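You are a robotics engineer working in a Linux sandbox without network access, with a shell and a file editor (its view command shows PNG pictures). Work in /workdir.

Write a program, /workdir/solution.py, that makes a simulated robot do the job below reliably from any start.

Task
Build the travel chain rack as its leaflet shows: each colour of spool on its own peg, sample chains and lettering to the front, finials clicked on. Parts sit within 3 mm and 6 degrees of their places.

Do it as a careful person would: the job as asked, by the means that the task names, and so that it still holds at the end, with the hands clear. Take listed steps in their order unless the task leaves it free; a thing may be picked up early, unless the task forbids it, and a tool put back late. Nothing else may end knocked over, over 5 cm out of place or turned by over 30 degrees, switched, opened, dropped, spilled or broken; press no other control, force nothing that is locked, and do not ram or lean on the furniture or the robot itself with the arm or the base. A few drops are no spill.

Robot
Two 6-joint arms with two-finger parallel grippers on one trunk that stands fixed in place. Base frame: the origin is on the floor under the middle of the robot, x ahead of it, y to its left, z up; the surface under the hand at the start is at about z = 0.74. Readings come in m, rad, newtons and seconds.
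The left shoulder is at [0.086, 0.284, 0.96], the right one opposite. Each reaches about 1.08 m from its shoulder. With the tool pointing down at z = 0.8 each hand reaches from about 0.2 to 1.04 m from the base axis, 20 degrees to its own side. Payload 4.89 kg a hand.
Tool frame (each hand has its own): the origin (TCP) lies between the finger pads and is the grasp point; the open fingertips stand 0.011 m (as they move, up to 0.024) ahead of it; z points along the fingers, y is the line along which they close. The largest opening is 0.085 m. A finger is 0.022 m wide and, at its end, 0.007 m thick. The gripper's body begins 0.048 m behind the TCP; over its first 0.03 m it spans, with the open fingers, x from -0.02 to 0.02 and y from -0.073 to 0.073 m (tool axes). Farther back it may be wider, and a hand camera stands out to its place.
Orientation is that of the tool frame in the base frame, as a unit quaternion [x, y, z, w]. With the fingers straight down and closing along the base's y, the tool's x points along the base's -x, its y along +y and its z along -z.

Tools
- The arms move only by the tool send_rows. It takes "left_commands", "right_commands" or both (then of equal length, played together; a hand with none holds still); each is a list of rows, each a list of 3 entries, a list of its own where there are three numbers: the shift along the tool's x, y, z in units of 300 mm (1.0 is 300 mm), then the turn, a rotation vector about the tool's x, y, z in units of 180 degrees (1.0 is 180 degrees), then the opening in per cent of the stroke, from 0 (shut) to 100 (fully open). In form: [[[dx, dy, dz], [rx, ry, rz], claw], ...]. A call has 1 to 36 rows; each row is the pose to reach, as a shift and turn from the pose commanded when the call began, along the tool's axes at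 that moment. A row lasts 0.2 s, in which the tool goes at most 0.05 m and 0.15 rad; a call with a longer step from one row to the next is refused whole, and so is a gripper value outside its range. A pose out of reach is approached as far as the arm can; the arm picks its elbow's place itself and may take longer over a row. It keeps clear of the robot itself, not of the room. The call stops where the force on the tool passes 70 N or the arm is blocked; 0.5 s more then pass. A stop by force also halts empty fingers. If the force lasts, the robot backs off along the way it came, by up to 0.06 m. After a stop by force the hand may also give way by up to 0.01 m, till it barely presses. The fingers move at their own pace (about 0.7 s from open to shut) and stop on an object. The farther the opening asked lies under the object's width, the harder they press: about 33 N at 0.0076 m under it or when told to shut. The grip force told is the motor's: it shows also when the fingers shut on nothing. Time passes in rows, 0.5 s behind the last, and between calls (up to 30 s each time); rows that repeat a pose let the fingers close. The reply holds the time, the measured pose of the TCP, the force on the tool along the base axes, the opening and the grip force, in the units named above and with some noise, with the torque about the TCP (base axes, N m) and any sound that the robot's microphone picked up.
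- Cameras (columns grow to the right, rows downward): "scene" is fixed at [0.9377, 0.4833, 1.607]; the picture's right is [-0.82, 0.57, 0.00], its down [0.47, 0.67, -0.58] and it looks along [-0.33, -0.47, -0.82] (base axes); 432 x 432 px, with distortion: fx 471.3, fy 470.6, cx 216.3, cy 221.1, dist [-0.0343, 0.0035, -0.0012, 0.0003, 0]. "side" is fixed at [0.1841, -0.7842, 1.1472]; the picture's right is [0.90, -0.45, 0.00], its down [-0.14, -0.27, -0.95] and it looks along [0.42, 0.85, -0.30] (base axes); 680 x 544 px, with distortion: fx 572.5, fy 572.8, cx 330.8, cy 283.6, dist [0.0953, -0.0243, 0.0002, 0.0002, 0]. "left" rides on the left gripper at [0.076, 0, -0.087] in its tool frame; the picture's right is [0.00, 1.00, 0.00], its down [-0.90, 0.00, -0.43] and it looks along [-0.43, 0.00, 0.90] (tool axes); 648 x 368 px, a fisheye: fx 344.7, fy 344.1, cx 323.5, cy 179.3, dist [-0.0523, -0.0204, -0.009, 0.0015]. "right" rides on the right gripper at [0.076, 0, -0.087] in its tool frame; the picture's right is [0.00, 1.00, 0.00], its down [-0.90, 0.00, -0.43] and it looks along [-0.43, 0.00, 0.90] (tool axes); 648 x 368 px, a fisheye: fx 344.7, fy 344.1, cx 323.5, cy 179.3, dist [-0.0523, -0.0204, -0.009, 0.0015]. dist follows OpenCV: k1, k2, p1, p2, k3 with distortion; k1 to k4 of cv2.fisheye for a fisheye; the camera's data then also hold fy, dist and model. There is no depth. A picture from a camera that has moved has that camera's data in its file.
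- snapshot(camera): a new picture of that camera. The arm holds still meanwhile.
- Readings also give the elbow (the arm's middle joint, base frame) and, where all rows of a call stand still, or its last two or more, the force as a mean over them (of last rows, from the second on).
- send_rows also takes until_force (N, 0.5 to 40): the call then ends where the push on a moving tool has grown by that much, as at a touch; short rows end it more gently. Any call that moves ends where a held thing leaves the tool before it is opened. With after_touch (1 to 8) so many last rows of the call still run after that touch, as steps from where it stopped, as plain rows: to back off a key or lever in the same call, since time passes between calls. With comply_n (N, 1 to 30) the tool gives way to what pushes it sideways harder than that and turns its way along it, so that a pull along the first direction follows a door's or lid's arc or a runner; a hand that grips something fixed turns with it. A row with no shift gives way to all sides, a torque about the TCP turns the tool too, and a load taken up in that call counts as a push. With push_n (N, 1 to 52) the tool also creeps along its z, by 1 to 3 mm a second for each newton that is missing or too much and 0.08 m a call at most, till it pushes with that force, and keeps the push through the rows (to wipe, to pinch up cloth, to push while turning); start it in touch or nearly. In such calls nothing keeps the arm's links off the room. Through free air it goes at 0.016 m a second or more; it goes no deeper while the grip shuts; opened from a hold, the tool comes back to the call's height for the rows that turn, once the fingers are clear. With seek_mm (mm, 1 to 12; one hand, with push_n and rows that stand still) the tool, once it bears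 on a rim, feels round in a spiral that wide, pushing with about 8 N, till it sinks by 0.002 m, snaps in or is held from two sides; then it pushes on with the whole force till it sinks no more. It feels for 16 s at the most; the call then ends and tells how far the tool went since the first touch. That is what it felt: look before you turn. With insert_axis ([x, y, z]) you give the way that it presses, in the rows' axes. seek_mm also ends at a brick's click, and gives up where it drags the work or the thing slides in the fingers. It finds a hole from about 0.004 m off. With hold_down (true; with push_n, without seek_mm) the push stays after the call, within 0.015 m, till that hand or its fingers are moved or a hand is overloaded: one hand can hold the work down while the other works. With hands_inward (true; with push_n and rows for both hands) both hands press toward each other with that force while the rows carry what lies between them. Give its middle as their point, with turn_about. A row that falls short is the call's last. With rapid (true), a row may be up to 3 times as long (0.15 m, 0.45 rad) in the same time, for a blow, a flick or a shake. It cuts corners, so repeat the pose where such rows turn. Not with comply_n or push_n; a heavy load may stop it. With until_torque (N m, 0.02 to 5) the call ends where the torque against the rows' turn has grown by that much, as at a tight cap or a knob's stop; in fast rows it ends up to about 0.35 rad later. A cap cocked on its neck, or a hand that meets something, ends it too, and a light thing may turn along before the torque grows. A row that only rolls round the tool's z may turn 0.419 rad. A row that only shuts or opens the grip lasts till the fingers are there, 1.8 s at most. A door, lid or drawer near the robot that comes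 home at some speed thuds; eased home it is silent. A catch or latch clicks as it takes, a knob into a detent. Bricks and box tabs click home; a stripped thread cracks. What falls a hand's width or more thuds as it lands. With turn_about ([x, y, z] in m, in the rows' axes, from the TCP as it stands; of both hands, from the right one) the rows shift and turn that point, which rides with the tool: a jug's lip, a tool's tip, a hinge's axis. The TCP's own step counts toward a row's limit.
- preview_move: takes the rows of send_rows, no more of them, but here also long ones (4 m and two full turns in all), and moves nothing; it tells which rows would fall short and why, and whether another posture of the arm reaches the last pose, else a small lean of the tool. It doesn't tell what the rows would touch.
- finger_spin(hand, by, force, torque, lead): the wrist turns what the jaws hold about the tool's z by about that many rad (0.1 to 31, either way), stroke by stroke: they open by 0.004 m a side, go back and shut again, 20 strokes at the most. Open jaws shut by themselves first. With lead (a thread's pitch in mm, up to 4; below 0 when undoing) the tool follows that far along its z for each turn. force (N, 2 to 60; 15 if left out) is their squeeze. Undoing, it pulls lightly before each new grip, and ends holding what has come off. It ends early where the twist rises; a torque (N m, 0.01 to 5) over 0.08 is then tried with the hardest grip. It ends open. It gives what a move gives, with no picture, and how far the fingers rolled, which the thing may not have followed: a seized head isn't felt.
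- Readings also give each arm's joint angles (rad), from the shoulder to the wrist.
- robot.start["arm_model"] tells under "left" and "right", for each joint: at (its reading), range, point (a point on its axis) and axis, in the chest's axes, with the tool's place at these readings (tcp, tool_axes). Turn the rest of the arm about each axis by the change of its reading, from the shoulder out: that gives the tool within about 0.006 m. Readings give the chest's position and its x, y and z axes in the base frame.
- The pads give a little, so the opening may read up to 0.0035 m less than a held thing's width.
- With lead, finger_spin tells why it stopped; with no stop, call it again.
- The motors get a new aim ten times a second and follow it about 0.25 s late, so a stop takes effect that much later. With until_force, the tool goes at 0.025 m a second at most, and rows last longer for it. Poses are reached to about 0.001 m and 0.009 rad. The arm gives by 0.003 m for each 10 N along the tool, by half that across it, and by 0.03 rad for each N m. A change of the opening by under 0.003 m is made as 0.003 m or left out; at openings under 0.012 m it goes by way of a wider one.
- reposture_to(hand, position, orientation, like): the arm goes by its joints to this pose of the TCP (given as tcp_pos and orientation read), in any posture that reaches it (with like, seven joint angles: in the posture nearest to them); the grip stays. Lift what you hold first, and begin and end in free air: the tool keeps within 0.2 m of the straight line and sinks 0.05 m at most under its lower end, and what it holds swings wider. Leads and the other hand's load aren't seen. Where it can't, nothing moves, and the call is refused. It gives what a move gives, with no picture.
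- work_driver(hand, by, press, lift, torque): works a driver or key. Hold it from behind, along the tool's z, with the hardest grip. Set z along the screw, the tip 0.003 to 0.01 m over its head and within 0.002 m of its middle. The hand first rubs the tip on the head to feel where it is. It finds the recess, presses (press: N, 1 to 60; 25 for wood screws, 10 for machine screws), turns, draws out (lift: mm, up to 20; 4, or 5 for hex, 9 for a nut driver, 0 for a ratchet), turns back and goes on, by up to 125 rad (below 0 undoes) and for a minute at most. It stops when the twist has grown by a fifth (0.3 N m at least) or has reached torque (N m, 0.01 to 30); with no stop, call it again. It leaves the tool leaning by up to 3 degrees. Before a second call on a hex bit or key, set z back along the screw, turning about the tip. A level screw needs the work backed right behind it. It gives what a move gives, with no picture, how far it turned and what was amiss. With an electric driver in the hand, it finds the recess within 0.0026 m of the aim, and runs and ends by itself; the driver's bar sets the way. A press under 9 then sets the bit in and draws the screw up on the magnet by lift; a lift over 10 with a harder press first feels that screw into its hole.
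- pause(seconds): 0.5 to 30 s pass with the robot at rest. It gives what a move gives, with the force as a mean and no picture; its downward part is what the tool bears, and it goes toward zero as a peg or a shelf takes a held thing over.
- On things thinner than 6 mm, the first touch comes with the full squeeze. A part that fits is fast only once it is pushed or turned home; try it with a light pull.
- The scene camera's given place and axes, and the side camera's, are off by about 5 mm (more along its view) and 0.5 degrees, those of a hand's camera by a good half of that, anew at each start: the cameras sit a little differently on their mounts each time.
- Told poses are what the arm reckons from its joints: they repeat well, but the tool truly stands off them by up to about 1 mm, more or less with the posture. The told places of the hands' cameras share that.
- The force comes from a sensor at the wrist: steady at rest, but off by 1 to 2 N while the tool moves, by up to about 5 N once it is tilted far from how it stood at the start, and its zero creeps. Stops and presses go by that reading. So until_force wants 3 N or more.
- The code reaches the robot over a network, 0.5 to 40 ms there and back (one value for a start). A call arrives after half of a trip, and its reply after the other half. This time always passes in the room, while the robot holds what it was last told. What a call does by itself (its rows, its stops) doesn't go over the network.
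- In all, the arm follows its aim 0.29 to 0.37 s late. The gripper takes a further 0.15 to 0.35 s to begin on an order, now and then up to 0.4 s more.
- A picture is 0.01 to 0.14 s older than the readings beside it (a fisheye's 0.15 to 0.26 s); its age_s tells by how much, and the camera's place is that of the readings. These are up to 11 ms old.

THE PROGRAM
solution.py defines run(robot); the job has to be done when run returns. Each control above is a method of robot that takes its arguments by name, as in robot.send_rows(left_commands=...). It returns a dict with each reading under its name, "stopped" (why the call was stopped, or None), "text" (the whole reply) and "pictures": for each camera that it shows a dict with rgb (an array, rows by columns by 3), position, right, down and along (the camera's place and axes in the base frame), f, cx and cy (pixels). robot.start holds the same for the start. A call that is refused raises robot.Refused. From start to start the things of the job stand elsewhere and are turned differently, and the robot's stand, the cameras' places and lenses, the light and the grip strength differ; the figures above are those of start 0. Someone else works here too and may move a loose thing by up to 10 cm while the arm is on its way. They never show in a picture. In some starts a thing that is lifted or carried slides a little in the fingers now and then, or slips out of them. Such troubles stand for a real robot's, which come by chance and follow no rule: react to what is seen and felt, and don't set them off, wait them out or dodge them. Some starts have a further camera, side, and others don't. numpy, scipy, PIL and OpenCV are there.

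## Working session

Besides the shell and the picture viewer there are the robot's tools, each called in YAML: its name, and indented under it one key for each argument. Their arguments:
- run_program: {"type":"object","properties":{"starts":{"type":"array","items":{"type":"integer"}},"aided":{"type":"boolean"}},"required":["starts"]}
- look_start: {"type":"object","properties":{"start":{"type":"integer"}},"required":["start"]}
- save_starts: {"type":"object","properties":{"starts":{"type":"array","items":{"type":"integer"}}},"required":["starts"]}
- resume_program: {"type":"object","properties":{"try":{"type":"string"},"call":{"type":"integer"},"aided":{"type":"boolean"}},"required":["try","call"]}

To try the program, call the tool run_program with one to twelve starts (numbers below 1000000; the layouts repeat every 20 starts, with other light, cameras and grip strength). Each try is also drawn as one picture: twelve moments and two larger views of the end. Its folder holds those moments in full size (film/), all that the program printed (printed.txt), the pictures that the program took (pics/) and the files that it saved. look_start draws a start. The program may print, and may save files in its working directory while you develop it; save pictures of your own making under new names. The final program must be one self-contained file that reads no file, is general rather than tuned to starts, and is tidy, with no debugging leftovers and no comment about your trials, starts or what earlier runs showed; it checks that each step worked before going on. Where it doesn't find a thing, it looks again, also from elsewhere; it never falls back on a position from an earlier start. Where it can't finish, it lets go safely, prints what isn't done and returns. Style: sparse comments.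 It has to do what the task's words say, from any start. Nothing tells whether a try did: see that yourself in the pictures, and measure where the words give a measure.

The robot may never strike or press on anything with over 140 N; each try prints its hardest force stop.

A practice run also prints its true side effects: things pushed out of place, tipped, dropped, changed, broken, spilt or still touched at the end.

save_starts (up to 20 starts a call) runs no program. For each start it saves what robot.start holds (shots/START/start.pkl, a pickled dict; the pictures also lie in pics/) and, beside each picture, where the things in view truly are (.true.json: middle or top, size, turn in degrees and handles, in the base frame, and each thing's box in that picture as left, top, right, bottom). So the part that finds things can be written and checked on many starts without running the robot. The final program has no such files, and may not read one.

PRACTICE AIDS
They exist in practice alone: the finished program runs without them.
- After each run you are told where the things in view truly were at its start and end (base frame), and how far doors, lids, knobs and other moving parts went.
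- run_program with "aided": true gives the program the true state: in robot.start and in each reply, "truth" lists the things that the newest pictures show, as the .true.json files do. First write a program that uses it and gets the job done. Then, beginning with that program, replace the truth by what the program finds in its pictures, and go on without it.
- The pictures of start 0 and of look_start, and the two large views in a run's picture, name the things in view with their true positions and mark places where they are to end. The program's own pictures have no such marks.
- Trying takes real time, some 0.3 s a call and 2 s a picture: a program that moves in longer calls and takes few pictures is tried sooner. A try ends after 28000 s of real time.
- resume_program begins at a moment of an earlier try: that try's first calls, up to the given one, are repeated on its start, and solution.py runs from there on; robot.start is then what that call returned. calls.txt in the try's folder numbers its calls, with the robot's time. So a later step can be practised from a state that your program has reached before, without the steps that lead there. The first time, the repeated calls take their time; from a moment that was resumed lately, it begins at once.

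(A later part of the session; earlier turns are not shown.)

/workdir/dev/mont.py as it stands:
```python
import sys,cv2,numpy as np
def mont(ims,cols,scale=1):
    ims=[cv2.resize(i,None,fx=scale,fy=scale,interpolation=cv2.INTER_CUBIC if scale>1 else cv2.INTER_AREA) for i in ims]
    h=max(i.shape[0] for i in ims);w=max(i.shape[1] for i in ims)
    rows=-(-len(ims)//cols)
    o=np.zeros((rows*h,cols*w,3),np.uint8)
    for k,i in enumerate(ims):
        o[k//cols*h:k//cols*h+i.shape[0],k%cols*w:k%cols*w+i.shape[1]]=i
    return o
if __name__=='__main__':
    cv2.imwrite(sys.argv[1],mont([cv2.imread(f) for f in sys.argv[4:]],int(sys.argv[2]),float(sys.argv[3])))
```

run_program:
  starts: [170,171,172,173,174,175,176,177,178,179]

```text
start 170: the program ran to its end; ended at 655 s after 310 calls; force stops 0; side effects: none; picture: runs/032_start170/film.png
truly, at the start (base frame, m): travel rack base middle [0.637, 0.105, 0.75], turned -82.0 degrees; stepped plywood cheek middle [0.689, 0.345, 0.849], turned -83.0 degrees; stepped plywood cheek middle [0.697, 0.285, 0.849], turned -83.0 degrees; peg shelf middle [0.381, -0.14, 0.758], turned 132.0 degrees; velvet sample bar middle [0.673, -0.2, 0.766], turned -91.0 degrees; peg shelf middle [0.566, -0.192, 0.758], turned -85.0 degrees; velvet sample bar middle [0.776, -0.11, 0.766], turned 88.0 degrees; red painted spool middle [0.48, 0.117, 0.762], turned 102.0 degrees; blue painted spool middle [0.403, 0.313, 0.762], turned 97.0 degrees; yellow painted spool middle [0.442, 0.016, 0.762], turned 70.0 degrees; green painted spool middle [0.418, 0.242, 0.762], turned 105.0 degrees; black painted spool middle [0.518, 0.296, 0.762], turned 100.0 degrees; pink painted spool middle [0.501, 0.003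, 0.762], turned 62.0 degrees; white painted spool middle [0.456, 0.331, 0.762], turned -59.0 degrees; purple painted spool middle [0.453, 0.188, 0.762], turned -145.0 degrees; grooved top rail middle [0.626, -0.15, 0.747], turned -88.0 degrees
truly, at the end (base frame, m): travel rack base middle [0.637, 0.105, 0.75], turned -82.0 degrees; stepped plywood cheek middle [0.624, 0.194, 0.851], turned -82.0 degrees; stepped plywood cheek middle [0.649, 0.017, 0.851], turned -82.0 degrees; peg shelf middle [0.607, 0.101, 0.819], turned 98.0 degrees; velvet sample bar middle [0.577, 0.097, 0.799], turned -82.0 degrees; peg shelf middle [0.672, 0.11, 0.864], turned -82.0 degrees; velvet sample bar middle [0.641, 0.106, 0.844], turned -82.0 degrees; red painted spool middle [0.598, 0.16, 0.833], turned 121.0 degrees; blue painted spool middle [0.604, 0.121, 0.833], turned 150.0 degrees; yellow painted spool middle [0.609, 0.081, 0.833], turned 63.0 degrees; green painted spool middle [0.616, 0.041, 0.833], turned 166.0 degrees; black painted spool middle [0.663, 0.169, 0.878], turned 139.0 degrees; pink painted spool middle [0.669, 0.13, 0.878], turned 41.0 degrees; white painted spool middle [0.674, 0.09, 0.878], turned -119.0 degrees; purple painted spool middle [0.68, 0.051, 0.878], turned 179.0 degrees; grooved top rail middle [0.703, 0.114, 0.938], turned -82.0 degrees

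start 171: the program ran to its end; ended at 733 s after 328 calls; force stops 0; side effects: none; picture: runs/032_start171/film.png
truly, at the start (base frame, m): travel rack base middle [0.737, 0.12, 0.75], turned -112.0 degrees; stepped plywood cheek middle [0.76, 0.355, 0.849], turned -89.0 degrees; stepped plywood cheek middle [0.761, 0.295, 0.849], turned -89.0 degrees; peg shelf middle [0.365, -0.114, 0.758], turned -79.0 degrees; velvet sample bar middle [0.766, -0.145, 0.766], turned -86.0 degrees; peg shelf middle [0.58, -0.147, 0.758], turned -99.0 degrees; velvet sample bar middle [0.834, -0.152, 0.766], turned -88.0 degrees; red painted spool middle [0.568, 0.129, 0.762], turned 67.0 degrees; blue painted spool middle [0.491, 0.301, 0.762], turned 69.0 degrees; yellow painted spool middle [0.499, 0.099, 0.762], turned 58.0 degrees; green painted spool middle [0.506, 0.185, 0.762], turned 83.0 degrees; black painted spool middle [0.563, 0.274, 0.762], turned 62.0 degrees; pink painted spool middle [0.545, 0.027, 0.762], turned 3.0 degrees; white painted spool middle [0.476, 0.38, 0.762], turned -158.0 degrees; purple painted spool middle [0.583, 0.217, 0.762], turned -18.0 degrees; grooved top rail middle [0.674, -0.189, 0.747], turned -100.0 degrees
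truly, at the end (base frame, m): travel rack base middle [0.737, 0.12, 0.75], turned -112.0 degrees; stepped plywood cheek middle [0.77, 0.204, 0.851], turned -112.0 degrees; stepped plywood cheek middle [0.703, 0.037, 0.851], turned -112.0 degrees; peg shelf middle [0.708, 0.131, 0.819], turned 68.0 degrees; velvet sample bar middle [0.68, 0.142, 0.799], turned -112.0 degrees; peg shelf middle [0.769, 0.108, 0.864], turned 68.0 degrees; velvet sample bar middle [0.741, 0.119, 0.844], turned -112.0 degrees; red painted spool middle [0.73, 0.187, 0.833], turned 60.0 degrees; blue painted spool middle [0.716, 0.15, 0.833], turned 2.0 degrees; yellow painted spool middle [0.701, 0.112, 0.833], turned -1.0 degrees; green painted spool middle [0.686, 0.076, 0.833], turned 32.0 degrees; black painted spool middle [0.791, 0.163, 0.878], turned 77.0 degrees; pink painted spool middle [0.776, 0.127, 0.878], turned 71.0 degrees; white painted spool middle [0.761, 0.089, 0.878], turned -177.0 degrees; purple painted spool middle [0.746, 0.052, 0.878], turned 16.0 degrees; grooved top rail middle [0.798, 0.096, 0.938], turned 68.0 degrees
the white spool has been moved; trying again

start 172: the program ran to its end; ended at 688 s after 308 calls; force stops 0; side effects: none; picture: runs/032_start172/film.png
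truly, at the start (base frame, m): travel rack base middle [0.711, 0.1, 0.75], turned 171.0 degrees; stepped plywood cheek middle [0.758, 0.335, 0.849], turned -85.0 degrees; stepped plywood cheek middle [0.763, 0.276, 0.849], turned -85.0 degrees; peg shelf middle [0.622, -0.185, 0.758], turned -91.0 degrees; velvet sample bar middle [0.757, -0.174, 0.766], turned -101.0 degrees; peg shelf middle [0.488, -0.168, 0.758], turned -135.0 degrees; velvet sample bar middle [0.814, -0.17, 0.766], turned -89.0 degrees; red painted spool middle [0.518, 0.133, 0.762], turned 99.0 degrees; blue painted spool middle [0.604, 0.261, 0.762], turned 57.0 degrees; yellow painted spool middle [0.531, 0.025, 0.762], turned 85.0 degrees; green painted spool middle [0.442, 0.23, 0.762], turned 111.0 degrees; black painted spool middle [0.537, 0.239, 0.762], turned 66.0 degrees; pink painted spool middle [0.538, 0.071, 0.762], turned 173.0 degrees; white painted spool middle [0.465, 0.317, 0.762], turned 93.0 degrees; purple painted spool middle [0.555, 0.187, 0.762], turned 59.0 degrees; grooved top rail middle [0.678, -0.164, 0.747], turned -94.0 degrees
truly, at the end (base frame, m): travel rack base middle [0.711, 0.1, 0.75], turned 171.0 degrees; stepped plywood cheek middle [0.623, 0.113, 0.851], turned 171.0 degrees; stepped plywood cheek middle [0.8, 0.086, 0.851], turned 171.0 degrees; peg shelf middle [0.707, 0.065, 0.864], turned -9.0 degrees; velvet sample bar middle [0.711, 0.096, 0.844], turned 171.0 degrees; peg shelf middle [0.716, 0.13, 0.819], turned 171.0 degrees; velvet sample bar middle [0.72, 0.161, 0.799], turned 171.0 degrees; red painted spool middle [0.776, 0.12, 0.833], turned 15.0 degrees; blue painted spool middle [0.736, 0.127, 0.833], turned -11.0 degrees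; yellow painted spool middle [0.697, 0.133, 0.833], turned 148.0 degrees; green painted spool middle [0.657, 0.139, 0.833], turned 72.0 degrees; black painted spool middle [0.767, 0.056, 0.878], turned 56.0 degrees; pink painted spool middle [0.726, 0.062, 0.878], turned 120.0 degrees; white painted spool middle [0.687, 0.069, 0.878], turned 70.0 degrees; purple painted spool middle [0.648, 0.074, 0.878], turned 74.0 degrees; grooved top rail middle [0.702, 0.035, 0.938], turned 172.0 degrees

start 173: the program ran to its end; ended at 700 s after 310 calls; force stops 0; side effects: none; picture: runs/032_start173/film.png
truly, at the start (base frame, m): travel rack base middle [0.718, -0.059, 0.75], turned -90.0 degrees; stepped plywood cheek middle [0.764, 0.194, 0.849], turned -100.0 degrees; stepped plywood cheek middle [0.754, 0.135, 0.849], turned -100.0 degrees; peg shelf middle [0.52, -0.268, 0.758], turned 88.0 degrees; velvet sample bar middle [0.904, -0.401, 0.766], turned 14.0 degrees; peg shelf middle [0.686, -0.306, 0.758], turned -89.0 degrees; velvet sample bar middle [0.902, -0.336, 0.766], turned -3.0 degrees; red painted spool middle [0.554, -0.056, 0.762], turned -103.0 degrees; blue painted spool middle [0.501, 0.149, 0.762], turned 120.0 degrees; yellow painted spool middle [0.595, -0.222, 0.762], turned -168.0 degrees; green painted spool middle [0.587, 0.181, 0.762], turned 96.0 degrees; black painted spool middle [0.544, 0.053, 0.762], turned 89.0 degrees; pink painted spool middle [0.565, -0.121, 0.762], turned -86.0 degrees; white painted spool middle [0.597, 0.266, 0.762], turned 94.0 degrees; purple painted spool middle [0.601, 0.048, 0.762], turned 58.0 degrees; grooved top rail middle [0.738, -0.295, 0.747], turned -90.0 degrees
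truly, at the end (base frame, m): travel rack base middle [0.718, -0.059, 0.75], turned -90.0 degrees; stepped plywood cheek middle [0.718, 0.031, 0.851], turned -90.0 degrees; stepped plywood cheek middle [0.719, -0.149, 0.851], turned -90.0 degrees; peg shelf middle [0.687, -0.06, 0.819], turned 91.0 degrees; velvet sample bar middle [0.657, -0.059, 0.799], turned -89.0 degrees; peg shelf middle [0.754, -0.059, 0.864], turned 90.0 degrees; velvet sample bar middle [0.722, -0.058, 0.844], turned -90.0 degrees; red painted spool middle [0.686, 0.0, 0.833], turned -132.0 degrees; blue painted spool middle [0.687, -0.04, 0.833], turned 127.0 degrees; yellow painted spool middle [0.688, -0.08, 0.833], turned -121.0 degrees; green painted spool middle [0.688, -0.12, 0.833], turned 112.0 degrees; black painted spool middle [0.753, 0.0, 0.878], turned 90.0 degrees; pink painted spool middle [0.754, -0.04, 0.878], turned -41.0 degrees; white painted spool middle [0.754, -0.078, 0.878], turned -143.0 degrees; purple painted spool middle [0.754, -0.119, 0.878], turned -36.0 degrees; grooved top rail middle [0.784, -0.059, 0.938], turned -89.0 degrees

start 174: the program ran to its end; ended at 669 s after 308 calls; force stops 0; side effects: none; picture: runs/032_start174/film.png
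truly, at the start (base frame, m): travel rack base middle [0.803, 0.028, 0.75], turned 1.0 degrees; stepped plywood cheek middle [0.822, 0.256, 0.849], turned -83.0 degrees; stepped plywood cheek middle [0.83, 0.197, 0.849], turned -83.0 degrees; peg shelf middle [0.637, -0.225, 0.758], turned -85.0 degrees; velvet sample bar middle [0.733, -0.214, 0.766], turned -106.0 degrees; peg shelf middle [0.489, -0.07, 0.758], turned 90.0 degrees; velvet sample bar middle [0.902, -0.204, 0.766], turned -98.0 degrees; red painted spool middle [0.603, 0.025, 0.762], turned 103.0 degrees; blue painted spool middle [0.777, 0.328, 0.762], turned 58.0 degrees; yellow painted spool middle [0.614, -0.041, 0.762], turned 110.0 degrees; green painted spool middle [0.56, 0.163, 0.762], turned 40.0 degrees; black painted spool middle [0.648, 0.2, 0.762], turned 176.0 degrees; pink painted spool middle [0.651, 0.024, 0.762], turned 86.0 degrees; white painted spool middle [0.638, 0.299, 0.762], turned 65.0 degrees; purple painted spool middle [0.595, 0.111, 0.762], turned 92.0 degrees; grooved top rail middle [0.832, -0.212, 0.747], turned -85.0 degrees
truly, at the end (base frame, m): travel rack base middle [0.803, 0.028, 0.75], turned 1.0 degrees; stepped plywood cheek middle [0.713, 0.026, 0.851], turned 1.0 degrees; stepped plywood cheek middle [0.893, 0.031, 0.851], turned 1.0 degrees; peg shelf middle [0.804, -0.003, 0.819], turned 1.0 degrees; velvet sample bar middle [0.802, 0.033, 0.844], turned 1.0 degrees; peg shelf middle [0.802, 0.063, 0.864], turned -178.0 degrees; velvet sample bar middle [0.804, -0.033, 0.799], turned 2.0 degrees; red painted spool middle [0.744, -0.004, 0.833], turned 44.0 degrees; blue painted spool middle [0.783, -0.003, 0.833], turned 16.0 degrees; yellow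 painted spool middle [0.824, -0.002, 0.833], turned 172.0 degrees; green painted spool middle [0.864, -0.001, 0.833], turned 13.0 degrees; black painted spool middle [0.742, 0.062, 0.878], turned 178.0 degrees; pink painted spool middle [0.782, 0.062, 0.878], turned 73.0 degrees; white painted spool middle [0.822, 0.063, 0.878], turned 55.0 degrees; purple painted spool middle [0.862, 0.064, 0.878], turned 130.0 degrees; grooved top rail middle [0.802, 0.094, 0.938], turned -178.0 degrees

start 175: the program ran to its end; ended at 736 s after 329 calls; force stops 0; side effects: none; picture: runs/032_start175/film.png
truly, at the start (base frame, m): travel rack base middle [0.799, -0.1, 0.75], turned -93.0 degrees; stepped plywood cheek middle [0.837, 0.159, 0.849], turned -89.0 degrees; stepped plywood cheek middle [0.839, 0.099, 0.849], turned -89.0 degrees; peg shelf middle [0.623, -0.388, 0.758], turned 116.0 degrees; velvet sample bar middle [0.837, -0.44, 0.766], turned -87.0 degrees; peg shelf middle [0.727, -0.361, 0.758], turned -90.0 degrees; velvet sample bar middle [1.038, -0.394, 0.766], turned 16.0 degrees; red painted spool middle [0.605, -0.061, 0.762], turned 66.0 degrees; blue painted spool middle [0.586, 0.108, 0.762], turned 90.0 degrees; yellow painted spool middle [0.598, -0.184, 0.762], turned 97.0 degrees; green painted spool middle [0.66, 0.133, 0.762], turned 67.0 degrees; black painted spool middle [0.67, 0.064, 0.762], turned 89.0 degrees; pink painted spool middle [0.654, -0.108, 0.762], turned 86.0 degrees; white painted spool middle [0.571, 0.211, 0.762], turned 76.0 degrees; purple painted spool middle [0.59, -0.123, 0.762], turned -97.0 degrees; grooved top rail middle [0.793, -0.386, 0.747], turned -88.0 degrees
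truly, at the end (base frame, m): travel rack base middle [0.799, -0.1, 0.75], turned -93.0 degrees; stepped plywood cheek middle [0.804, -0.011, 0.851], turned -93.0 degrees; stepped plywood cheek middle [0.794, -0.19, 0.851], turned -93.0 degrees; peg shelf middle [0.768, -0.099, 0.819], turned -93.0 degrees; velvet sample bar middle [0.803, -0.1, 0.844], turned -93.0 degrees; peg shelf middle [0.834, -0.102, 0.864], turned 87.0 degrees; velvet sample bar middle [0.738, -0.097, 0.799], turned -93.0 degrees; red painted spool middle [0.772, -0.039, 0.833], turned 48.0 degrees; blue painted spool middle [0.769, -0.079, 0.833], turned 124.0 degrees; yellow painted spool middle [0.767, -0.118, 0.833], turned 33.0 degrees; green painted spool middle [0.764, -0.159, 0.833], turned 78.0 degrees; black painted spool middle [0.837, -0.042, 0.878], turned 86.0 degrees; pink painted spool middle [0.835, -0.082, 0.878], turned 123.0 degrees; white painted spool middle [0.833, -0.122, 0.878], turned 88.0 degrees; purple painted spool middle [0.83, -0.162, 0.878], turned -176.0 degrees; grooved top rail middle [0.865, -0.104, 0.938], turned 87.0 degrees

start 176: the program ran to its end; ended at 956 s after 373 calls; force stops 0; side effects: none; picture: runs/032_start176/film.png
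truly, at the start (base frame, m): travel rack base middle [0.791, -0.039, 0.75], turned 92.0 degrees; stepped plywood cheek middle [0.865, 0.204, 0.849], turned -95.0 degrees; stepped plywood cheek middle [0.859, 0.145, 0.849], turned -95.0 degrees; peg shelf middle [0.669, -0.29, 0.758], turned -82.0 degrees; velvet sample bar middle [0.84, -0.29, 0.766], turned -94.0 degrees; peg shelf middle [0.564, -0.269, 0.758], turned -97.0 degrees; velvet sample bar middle [0.921, -0.243, 0.766], turned -84.0 degrees; red painted spool middle [0.65, -0.018, 0.762], turned -60.0 degrees; blue painted spool middle [0.564, 0.132, 0.762], turned 14.0 degrees; yellow painted spool middle [0.63, -0.13, 0.762], turned 86.0 degrees; green painted spool middle [0.688, 0.154, 0.762], turned 97.0 degrees; black painted spool middle [0.583, -0.023, 0.762], turned 120.0 degrees; pink painted spool middle [0.623, -0.079, 0.762], turned 78.0 degrees; white painted spool middle [0.682, 0.292, 0.762], turned 66.0 degrees; purple painted spool middle [0.604, 0.043, 0.762], turned 101.0 degrees; grooved top rail middle [0.746, -0.33, 0.747], turned -90.0 degrees
truly, at the end (base frame, m): travel rack base middle [0.791, -0.039, 0.75], turned 92.0 degrees; stepped plywood cheek middle [0.794, -0.129, 0.851], turned 92.0 degrees; stepped plywood cheek middle [0.788, 0.05, 0.851], turned 92.0 degrees; peg shelf middle [0.756, -0.041, 0.864], turned 92.0 degrees; velvet sample bar middle [0.787, -0.039, 0.844], turned 92.0 degrees; peg shelf middle [0.822, -0.038, 0.819], turned -88.0 degrees; velvet sample bar middle [0.852, -0.037, 0.799], turned 92.0 degrees; red painted spool middle [0.824, -0.098, 0.833], turned -88.0 degrees; blue painted spool middle [0.823, -0.058, 0.833], turned 24.0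 degrees; yellow painted spool middle [0.822, -0.018, 0.833], turned 115.0 degrees; green painted spool middle [0.82, 0.021, 0.833], turned 112.0 degrees; black painted spool middle [0.758, -0.101, 0.878], turned 122.0 degrees; pink painted spool middle [0.757, -0.06, 0.878], turned 94.0 degrees; white painted spool middle [0.755, -0.021, 0.878], turned -97.0 degrees; purple painted spool middle [0.754, 0.019, 0.878], turned 73.0 degrees; grooved top rail middle [0.725, -0.042, 0.938], turned 92.0 degrees
the bar slipped out; trying again

start 177: the program ran to its end; ended at 724 s after 331 calls; force stops 0; side effects: none; picture: runs/032_start177/film.png
truly, at the start (base frame, m): travel rack base middle [0.654, -0.095, 0.75], turned -98.0 degrees; stepped plywood cheek middle [0.656, 0.129, 0.849], turned -92.0 degrees; stepped plywood cheek middle [0.654, 0.069, 0.849], turned -92.0 degrees; peg shelf middle [0.401, -0.393, 0.758], turned -24.0 degrees; velvet sample bar middle [0.7, -0.357, 0.766], turned -102.0 degrees; peg shelf middle [0.565, -0.381, 0.758], turned -94.0 degrees; velvet sample bar middle [0.768, -0.345, 0.766], turned -90.0 degrees; red painted spool middle [0.496, -0.078, 0.762], turned 96.0 degrees; blue painted spool middle [0.441, 0.17, 0.762], turned 110.0 degrees; yellow painted spool middle [0.433, -0.162, 0.762], turned 95.0 degrees; green painted spool middle [0.407, 0.032, 0.762], turned 69.0 degrees; black painted spool middle [0.46, 0.036, 0.762], turned 71.0 degrees; pink painted spool middle [0.505, -0.194, 0.762], turned 106.0 degrees; white painted spool middle [0.447, 0.227, 0.762], turned 62.0 degrees; purple painted spool middle [0.443, -0.04, 0.762], turned -63.0 degrees; grooved top rail middle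 [0.642, -0.361, 0.747], turned -90.0 degrees
truly, at the end (base frame, m): travel rack base middle [0.654, -0.095, 0.75], turned -97.0 degrees; stepped plywood cheek middle [0.665, -0.005, 0.851], turned -97.0 degrees; stepped plywood cheek middle [0.642, -0.184, 0.851], turned -98.0 degrees; peg shelf middle [0.688, -0.098, 0.864], turned 83.0 degrees; velvet sample bar middle [0.657, -0.094, 0.844], turned -98.0 degrees; peg shelf middle [0.622, -0.09, 0.819], turned 83.0 degrees; velvet sample bar middle [0.593, -0.086, 0.799], turned -98.0 degrees; red painted spool middle [0.63, -0.031, 0.833], turned 60.0 degrees; blue painted spool middle [0.625, -0.071, 0.833], turned 13.0 degrees; yellow painted spool middle [0.619, -0.11, 0.833], turned 24.0 degrees; green painted spool middle [0.615, -0.15, 0.833], turned 85.0 degrees; black painted spool middle [0.696, -0.039, 0.878], turned 63.0 degrees; pink painted spool middle [0.69, -0.078, 0.878], turned 144.0 degrees; white painted spool middle [0.685, -0.118, 0.878], turned 31.0 degrees; purple painted spool middle [0.68, -0.157, 0.878], turned 179.0 degrees; grooved top rail middle [0.719, -0.103, 0.938], turned 82.0 degrees
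the green spool slipped out; trying again

start 178: the program ran to its end; ended at 679 s after 311 calls; force stops 0; side effects: none; picture: runs/032_start178/film.png
truly, at the start (base frame, m): travel rack base middle [0.695, 0.011, 0.75], turned -94.0 degrees; stepped plywood cheek middle [0.744, 0.236, 0.849], turned -97.0 degrees; stepped plywood cheek middle [0.736, 0.176, 0.849], turned -97.0 degrees; peg shelf middle [0.579, -0.255, 0.758], turned -92.0 degrees; velvet sample bar middle [0.751, -0.276, 0.766], turned -104.0 degrees; peg shelf middle [0.48, -0.27, 0.758], turned 74.0 degrees; velvet sample bar middle [0.817, -0.185, 0.766], turned -93.0 degrees; red painted spool middle [0.541, 0.04, 0.762], turned 88.0 degrees; blue painted spool middle [0.471, 0.261, 0.762], turned 80.0 degrees; yellow painted spool middle [0.491, -0.074, 0.762], turned 40.0 degrees; green painted spool middle [0.455, 0.088, 0.762], turned -158.0 degrees; black painted spool middle [0.576, 0.158, 0.762], turned 97.0 degrees; pink painted spool middle [0.553, -0.026, 0.762], turned 31.0 degrees; white painted spool middle [0.645, 0.363, 0.762], turned 101.0 degrees; purple painted spool middle [0.534, 0.091, 0.762], turned 95.0 degrees; grooved top rail middle [0.682, -0.278, 0.747], turned -89.0 degrees
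truly, at the end (base frame, m): travel rack base middle [0.695, 0.011, 0.75], turned -94.0 degrees; stepped plywood cheek middle [0.689, -0.079, 0.851], turned -94.0 degrees; stepped plywood cheek middle [0.7, 0.1, 0.851], turned -94.0 degrees; peg shelf middle [0.663, 0.013, 0.819], turned -94.0 degrees; velvet sample bar middle [0.698, 0.011, 0.844], turned -94.0 degrees; peg shelf middle [0.729, 0.009, 0.864], turned 87.0 degrees; velvet sample bar middle [0.633, 0.014, 0.799], turned -94.0 degrees; red painted spool middle [0.667, 0.072, 0.833], turned 109.0 degrees; blue painted spool middle [0.664, 0.033, 0.833], turned 31.0 degrees; yellow painted spool middle [0.662, -0.007, 0.833], turned 110.0 degrees; green painted spool middle [0.659, -0.048, 0.833], turned -87.0 degrees; black painted spool middle [0.733, 0.069, 0.878], turned 140.0 degrees; pink painted spool middle [0.73, 0.028, 0.878], turned 4.0 degrees; white painted spool middle [0.728, -0.011, 0.878], turned 22.0 degrees; purple painted spool middle [0.726, -0.052, 0.878], turned 61.0 degrees; grooved top rail middle [0.76, 0.007, 0.938], turned -94.0 degrees

start 179: the program ran to its end; ended at 688 s after 308 calls; force stops 0; side effects: none; picture: runs/032_start179/film.png
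truly, at the start (base frame, m): travel rack base middle [0.727, 0.062, 0.75], turned 107.0 degrees; stepped plywood cheek middle [0.713, 0.297, 0.849], turned -89.0 degrees; stepped plywood cheek middle [0.715, 0.237, 0.849], turned -89.0 degrees; peg shelf middle [0.564, -0.191, 0.758], turned -95.0 degrees; velvet sample bar middle [0.736, -0.191, 0.766], turned -106.0 degrees; peg shelf middle [0.637, -0.206, 0.758], turned -96.0 degrees; velvet sample bar middle [0.855, -0.287, 0.766], turned 80.0 degrees; red painted spool middle [0.548, 0.075, 0.762], turned 92.0 degrees; blue painted spool middle [0.474, 0.201, 0.762], turned 77.0 degrees; yellow painted spool middle [0.498, 0.022, 0.762], turned 113.0 degrees; green painted spool middle [0.553, 0.269, 0.762], turned 142.0 degrees; black painted spool middle [0.562, 0.184, 0.762], turned 61.0 degrees; pink painted spool middle [0.549, -0.03, 0.762], turned 99.0 degrees; white painted spool middle [0.686, 0.359, 0.762], turned 123.0 degrees; purple painted spool middle [0.484, 0.08, 0.762], turned 96.0 degrees; grooved top rail middle [0.376, -0.137, 0.747], turned -110.0 degrees
truly, at the end (base frame, m): travel rack base middle [0.727, 0.062, 0.75], turned 107.0 degrees; stepped plywood cheek middle [0.754, -0.023, 0.851], turned 107.0 degrees; stepped plywood cheek middle [0.7, 0.148, 0.851], turned 107.0 degrees; peg shelf middle [0.757, 0.072, 0.819], turned -73.0 degrees; velvet sample bar middle [0.785, 0.081, 0.799], turned 107.0 degrees; peg shelf middle [0.694, 0.052, 0.864], turned -73.0 degrees; velvet sample bar middle [0.723, 0.061, 0.844], turned 107.0 degrees; red painted spool middle [0.774, 0.015, 0.833], turned 131.0 degrees; blue painted spool middle [0.763, 0.053, 0.833], turned 64.0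 degrees; yellow painted spool middle [0.752, 0.091, 0.833], turned 115.0 degrees; green painted spool middle [0.739, 0.129, 0.833], turned -156.0 degrees; black painted spool middle [0.712, -0.005, 0.878], turned -21.0 degrees; pink painted spool middle [0.7, 0.033, 0.878], turned 86.0 degrees; white painted spool middle [0.689, 0.071, 0.878], turned 26.0 degrees; purple painted spool middle [0.676, 0.109, 0.878], turned 83.0 degrees; grooved top rail middle [0.665, 0.043, 0.938], turned -73.0 degrees
```

```bash
cd /workdir/dev; export OMP_NUM_THREADS=1; cmp ../solution.py ../runs/032_start170/solution.py && echo same; for d in ../runs/032_*; do echo "$d: $(cat $d/printed.txt | tr '\n' '|')"; done; cat last.py; ls ../runs/032_start170 ../runs/032_start170/film; ls ../runs/032_start170/pics | tail -4; python last.py '032_*' -3,-2
```

```text
same
../runs/032_start170: 
../runs/032_start171: the white spool has been moved; trying again|
../runs/032_start172: 
../runs/032_start173: 
../runs/032_start174: 
../runs/032_start175: 
../runs/032_start176: the bar slipped out; trying again|
../runs/032_start177: the green spool slipped out; trying again|
../runs/032_start178: 
../runs/032_start179: 
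import cv2,glob,sys,numpy as np
from mont import mont
ims=[]
for d in sorted(glob.glob('/workdir/runs/'+sys.argv[1])):
    F=sorted(glob.glob(d+'/pics/*.png'),key=lambda f:int(f.split('/')[-1].split('_')[0]))
    for k in map(int,sys.argv[2].split(',')):
        im=cv2.rotate(cv2.imread(F[k]),cv2.ROTATE_180);cv2.putText(im,d[-3:]+' '+F[k].split('/')[-1],(5,15),0,.5,(0,255,255),1);ims.append(im)
cv2.imwrite('/workdir/v/a.png',mont(ims,2))
../runs/032_start170:
calls.txt
film
film.png
pics
printed.txt
solution.py

../runs/032_start170/film:
00_0s.png
01_23s.png
02_78s.png
03_100s.png
04_135s.png
05_175s.png
06_224s.png
07_280s.png
08_352s.png
09_420s.png
10_534s.png
11_655s.png
348_left.json
348_left.png
350_left.json
350_left.png
```

View /workdir/v/a.png

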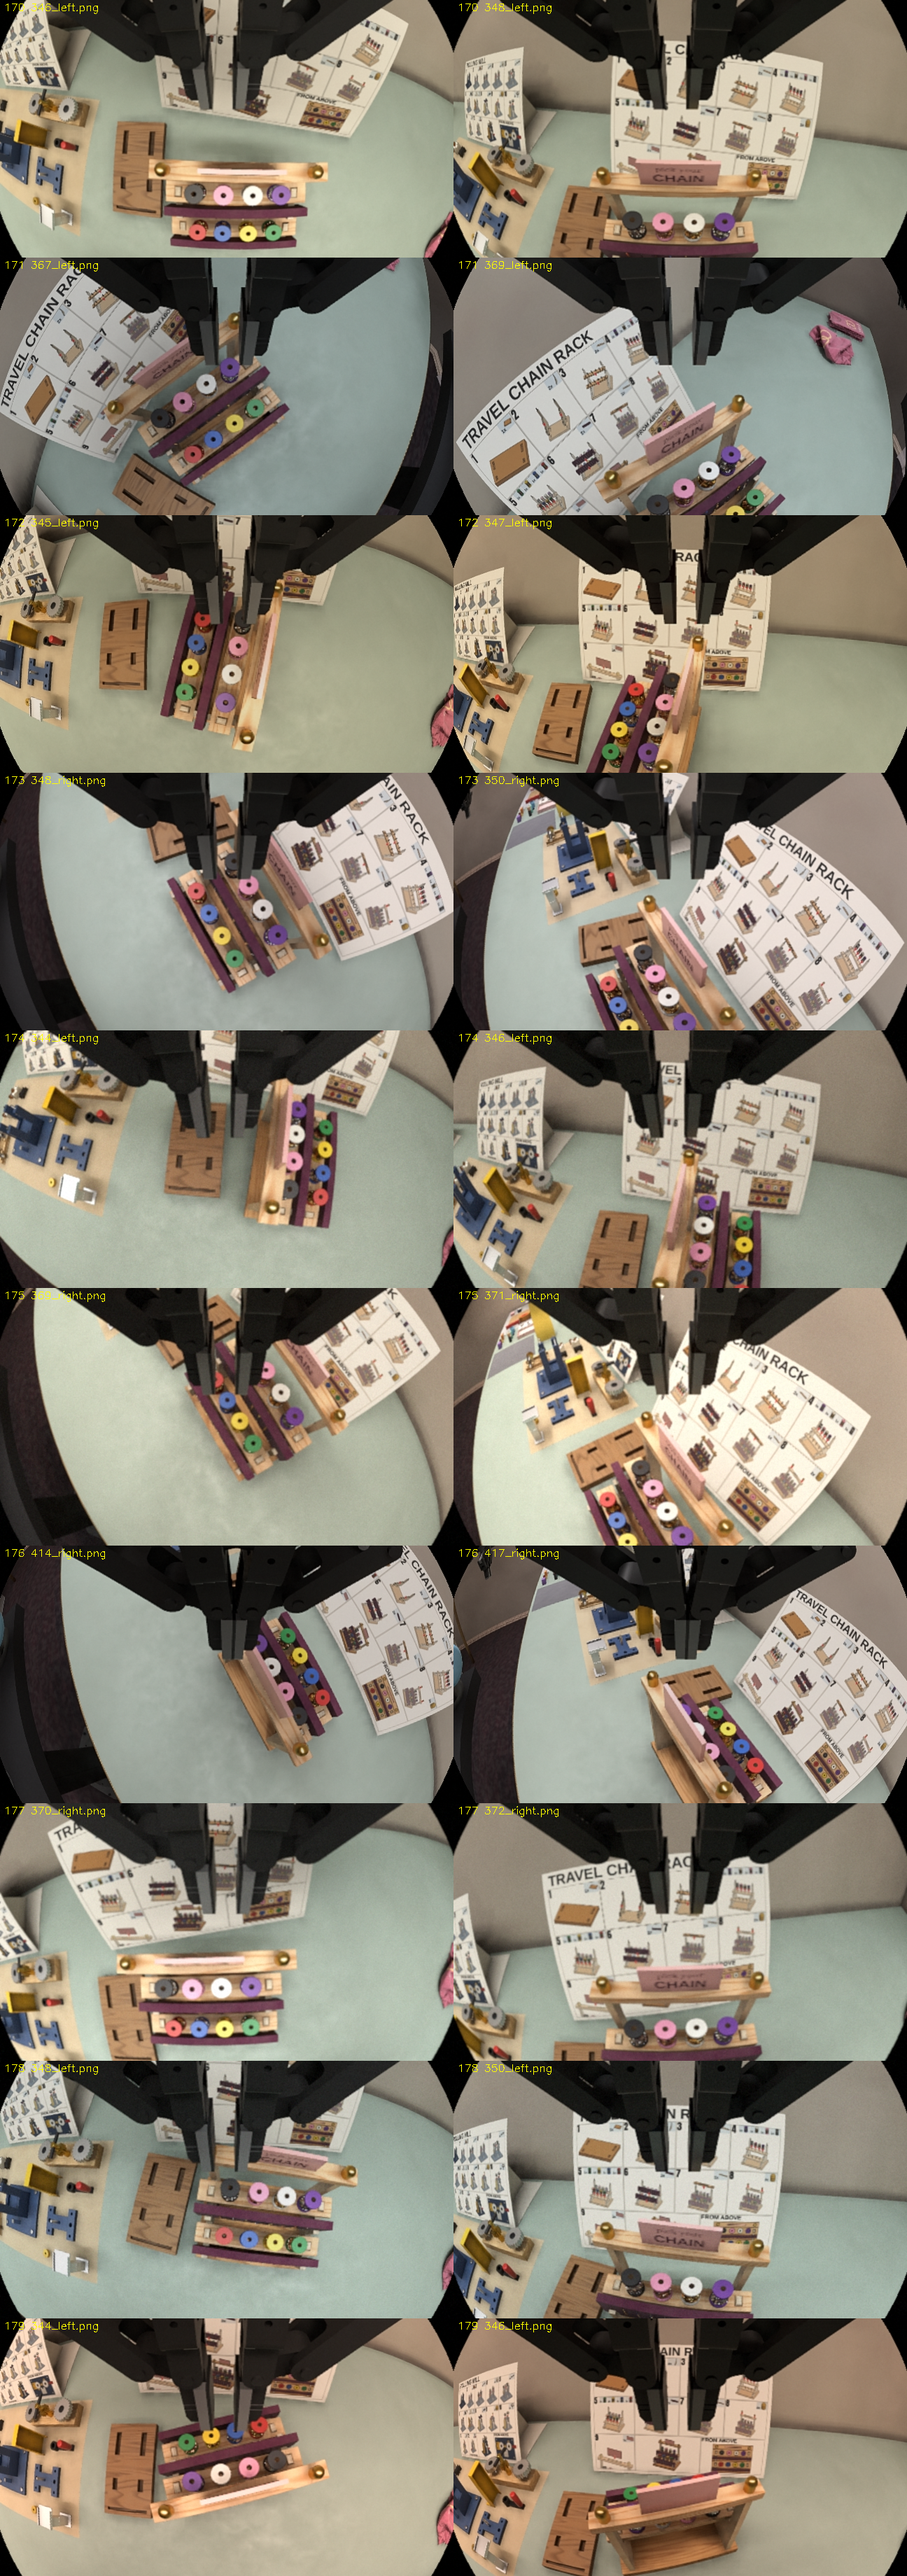

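```bash
cd /workdir/dev; export OMP_NUM_THREADS=1; python last.py '032_start17[246]' -4,-1; head -5 ../runs/032_start170/calls.txt; grep -c -i snap ../runs/032_*/calls.txt
```

```text
1 1.3 s send_rows
2 5.1 s send_rows
3 5.1 s snapshot
4 7.3 s send_rows
5 7.3 s snapshot
../runs/032_start170/calls.txt:89
../runs/032_start171/calls.txt:94
../runs/032_start172/calls.txt:89
../runs/032_start173/calls.txt:89
../runs/032_start174/calls.txt:89
../runs/032_start175/calls.txt:91
../runs/032_start176/calls.txt:106
../runs/032_start177/calls.txt:94
../runs/032_start178/calls.txt:89
../runs/032_start179/calls.txt:89
```

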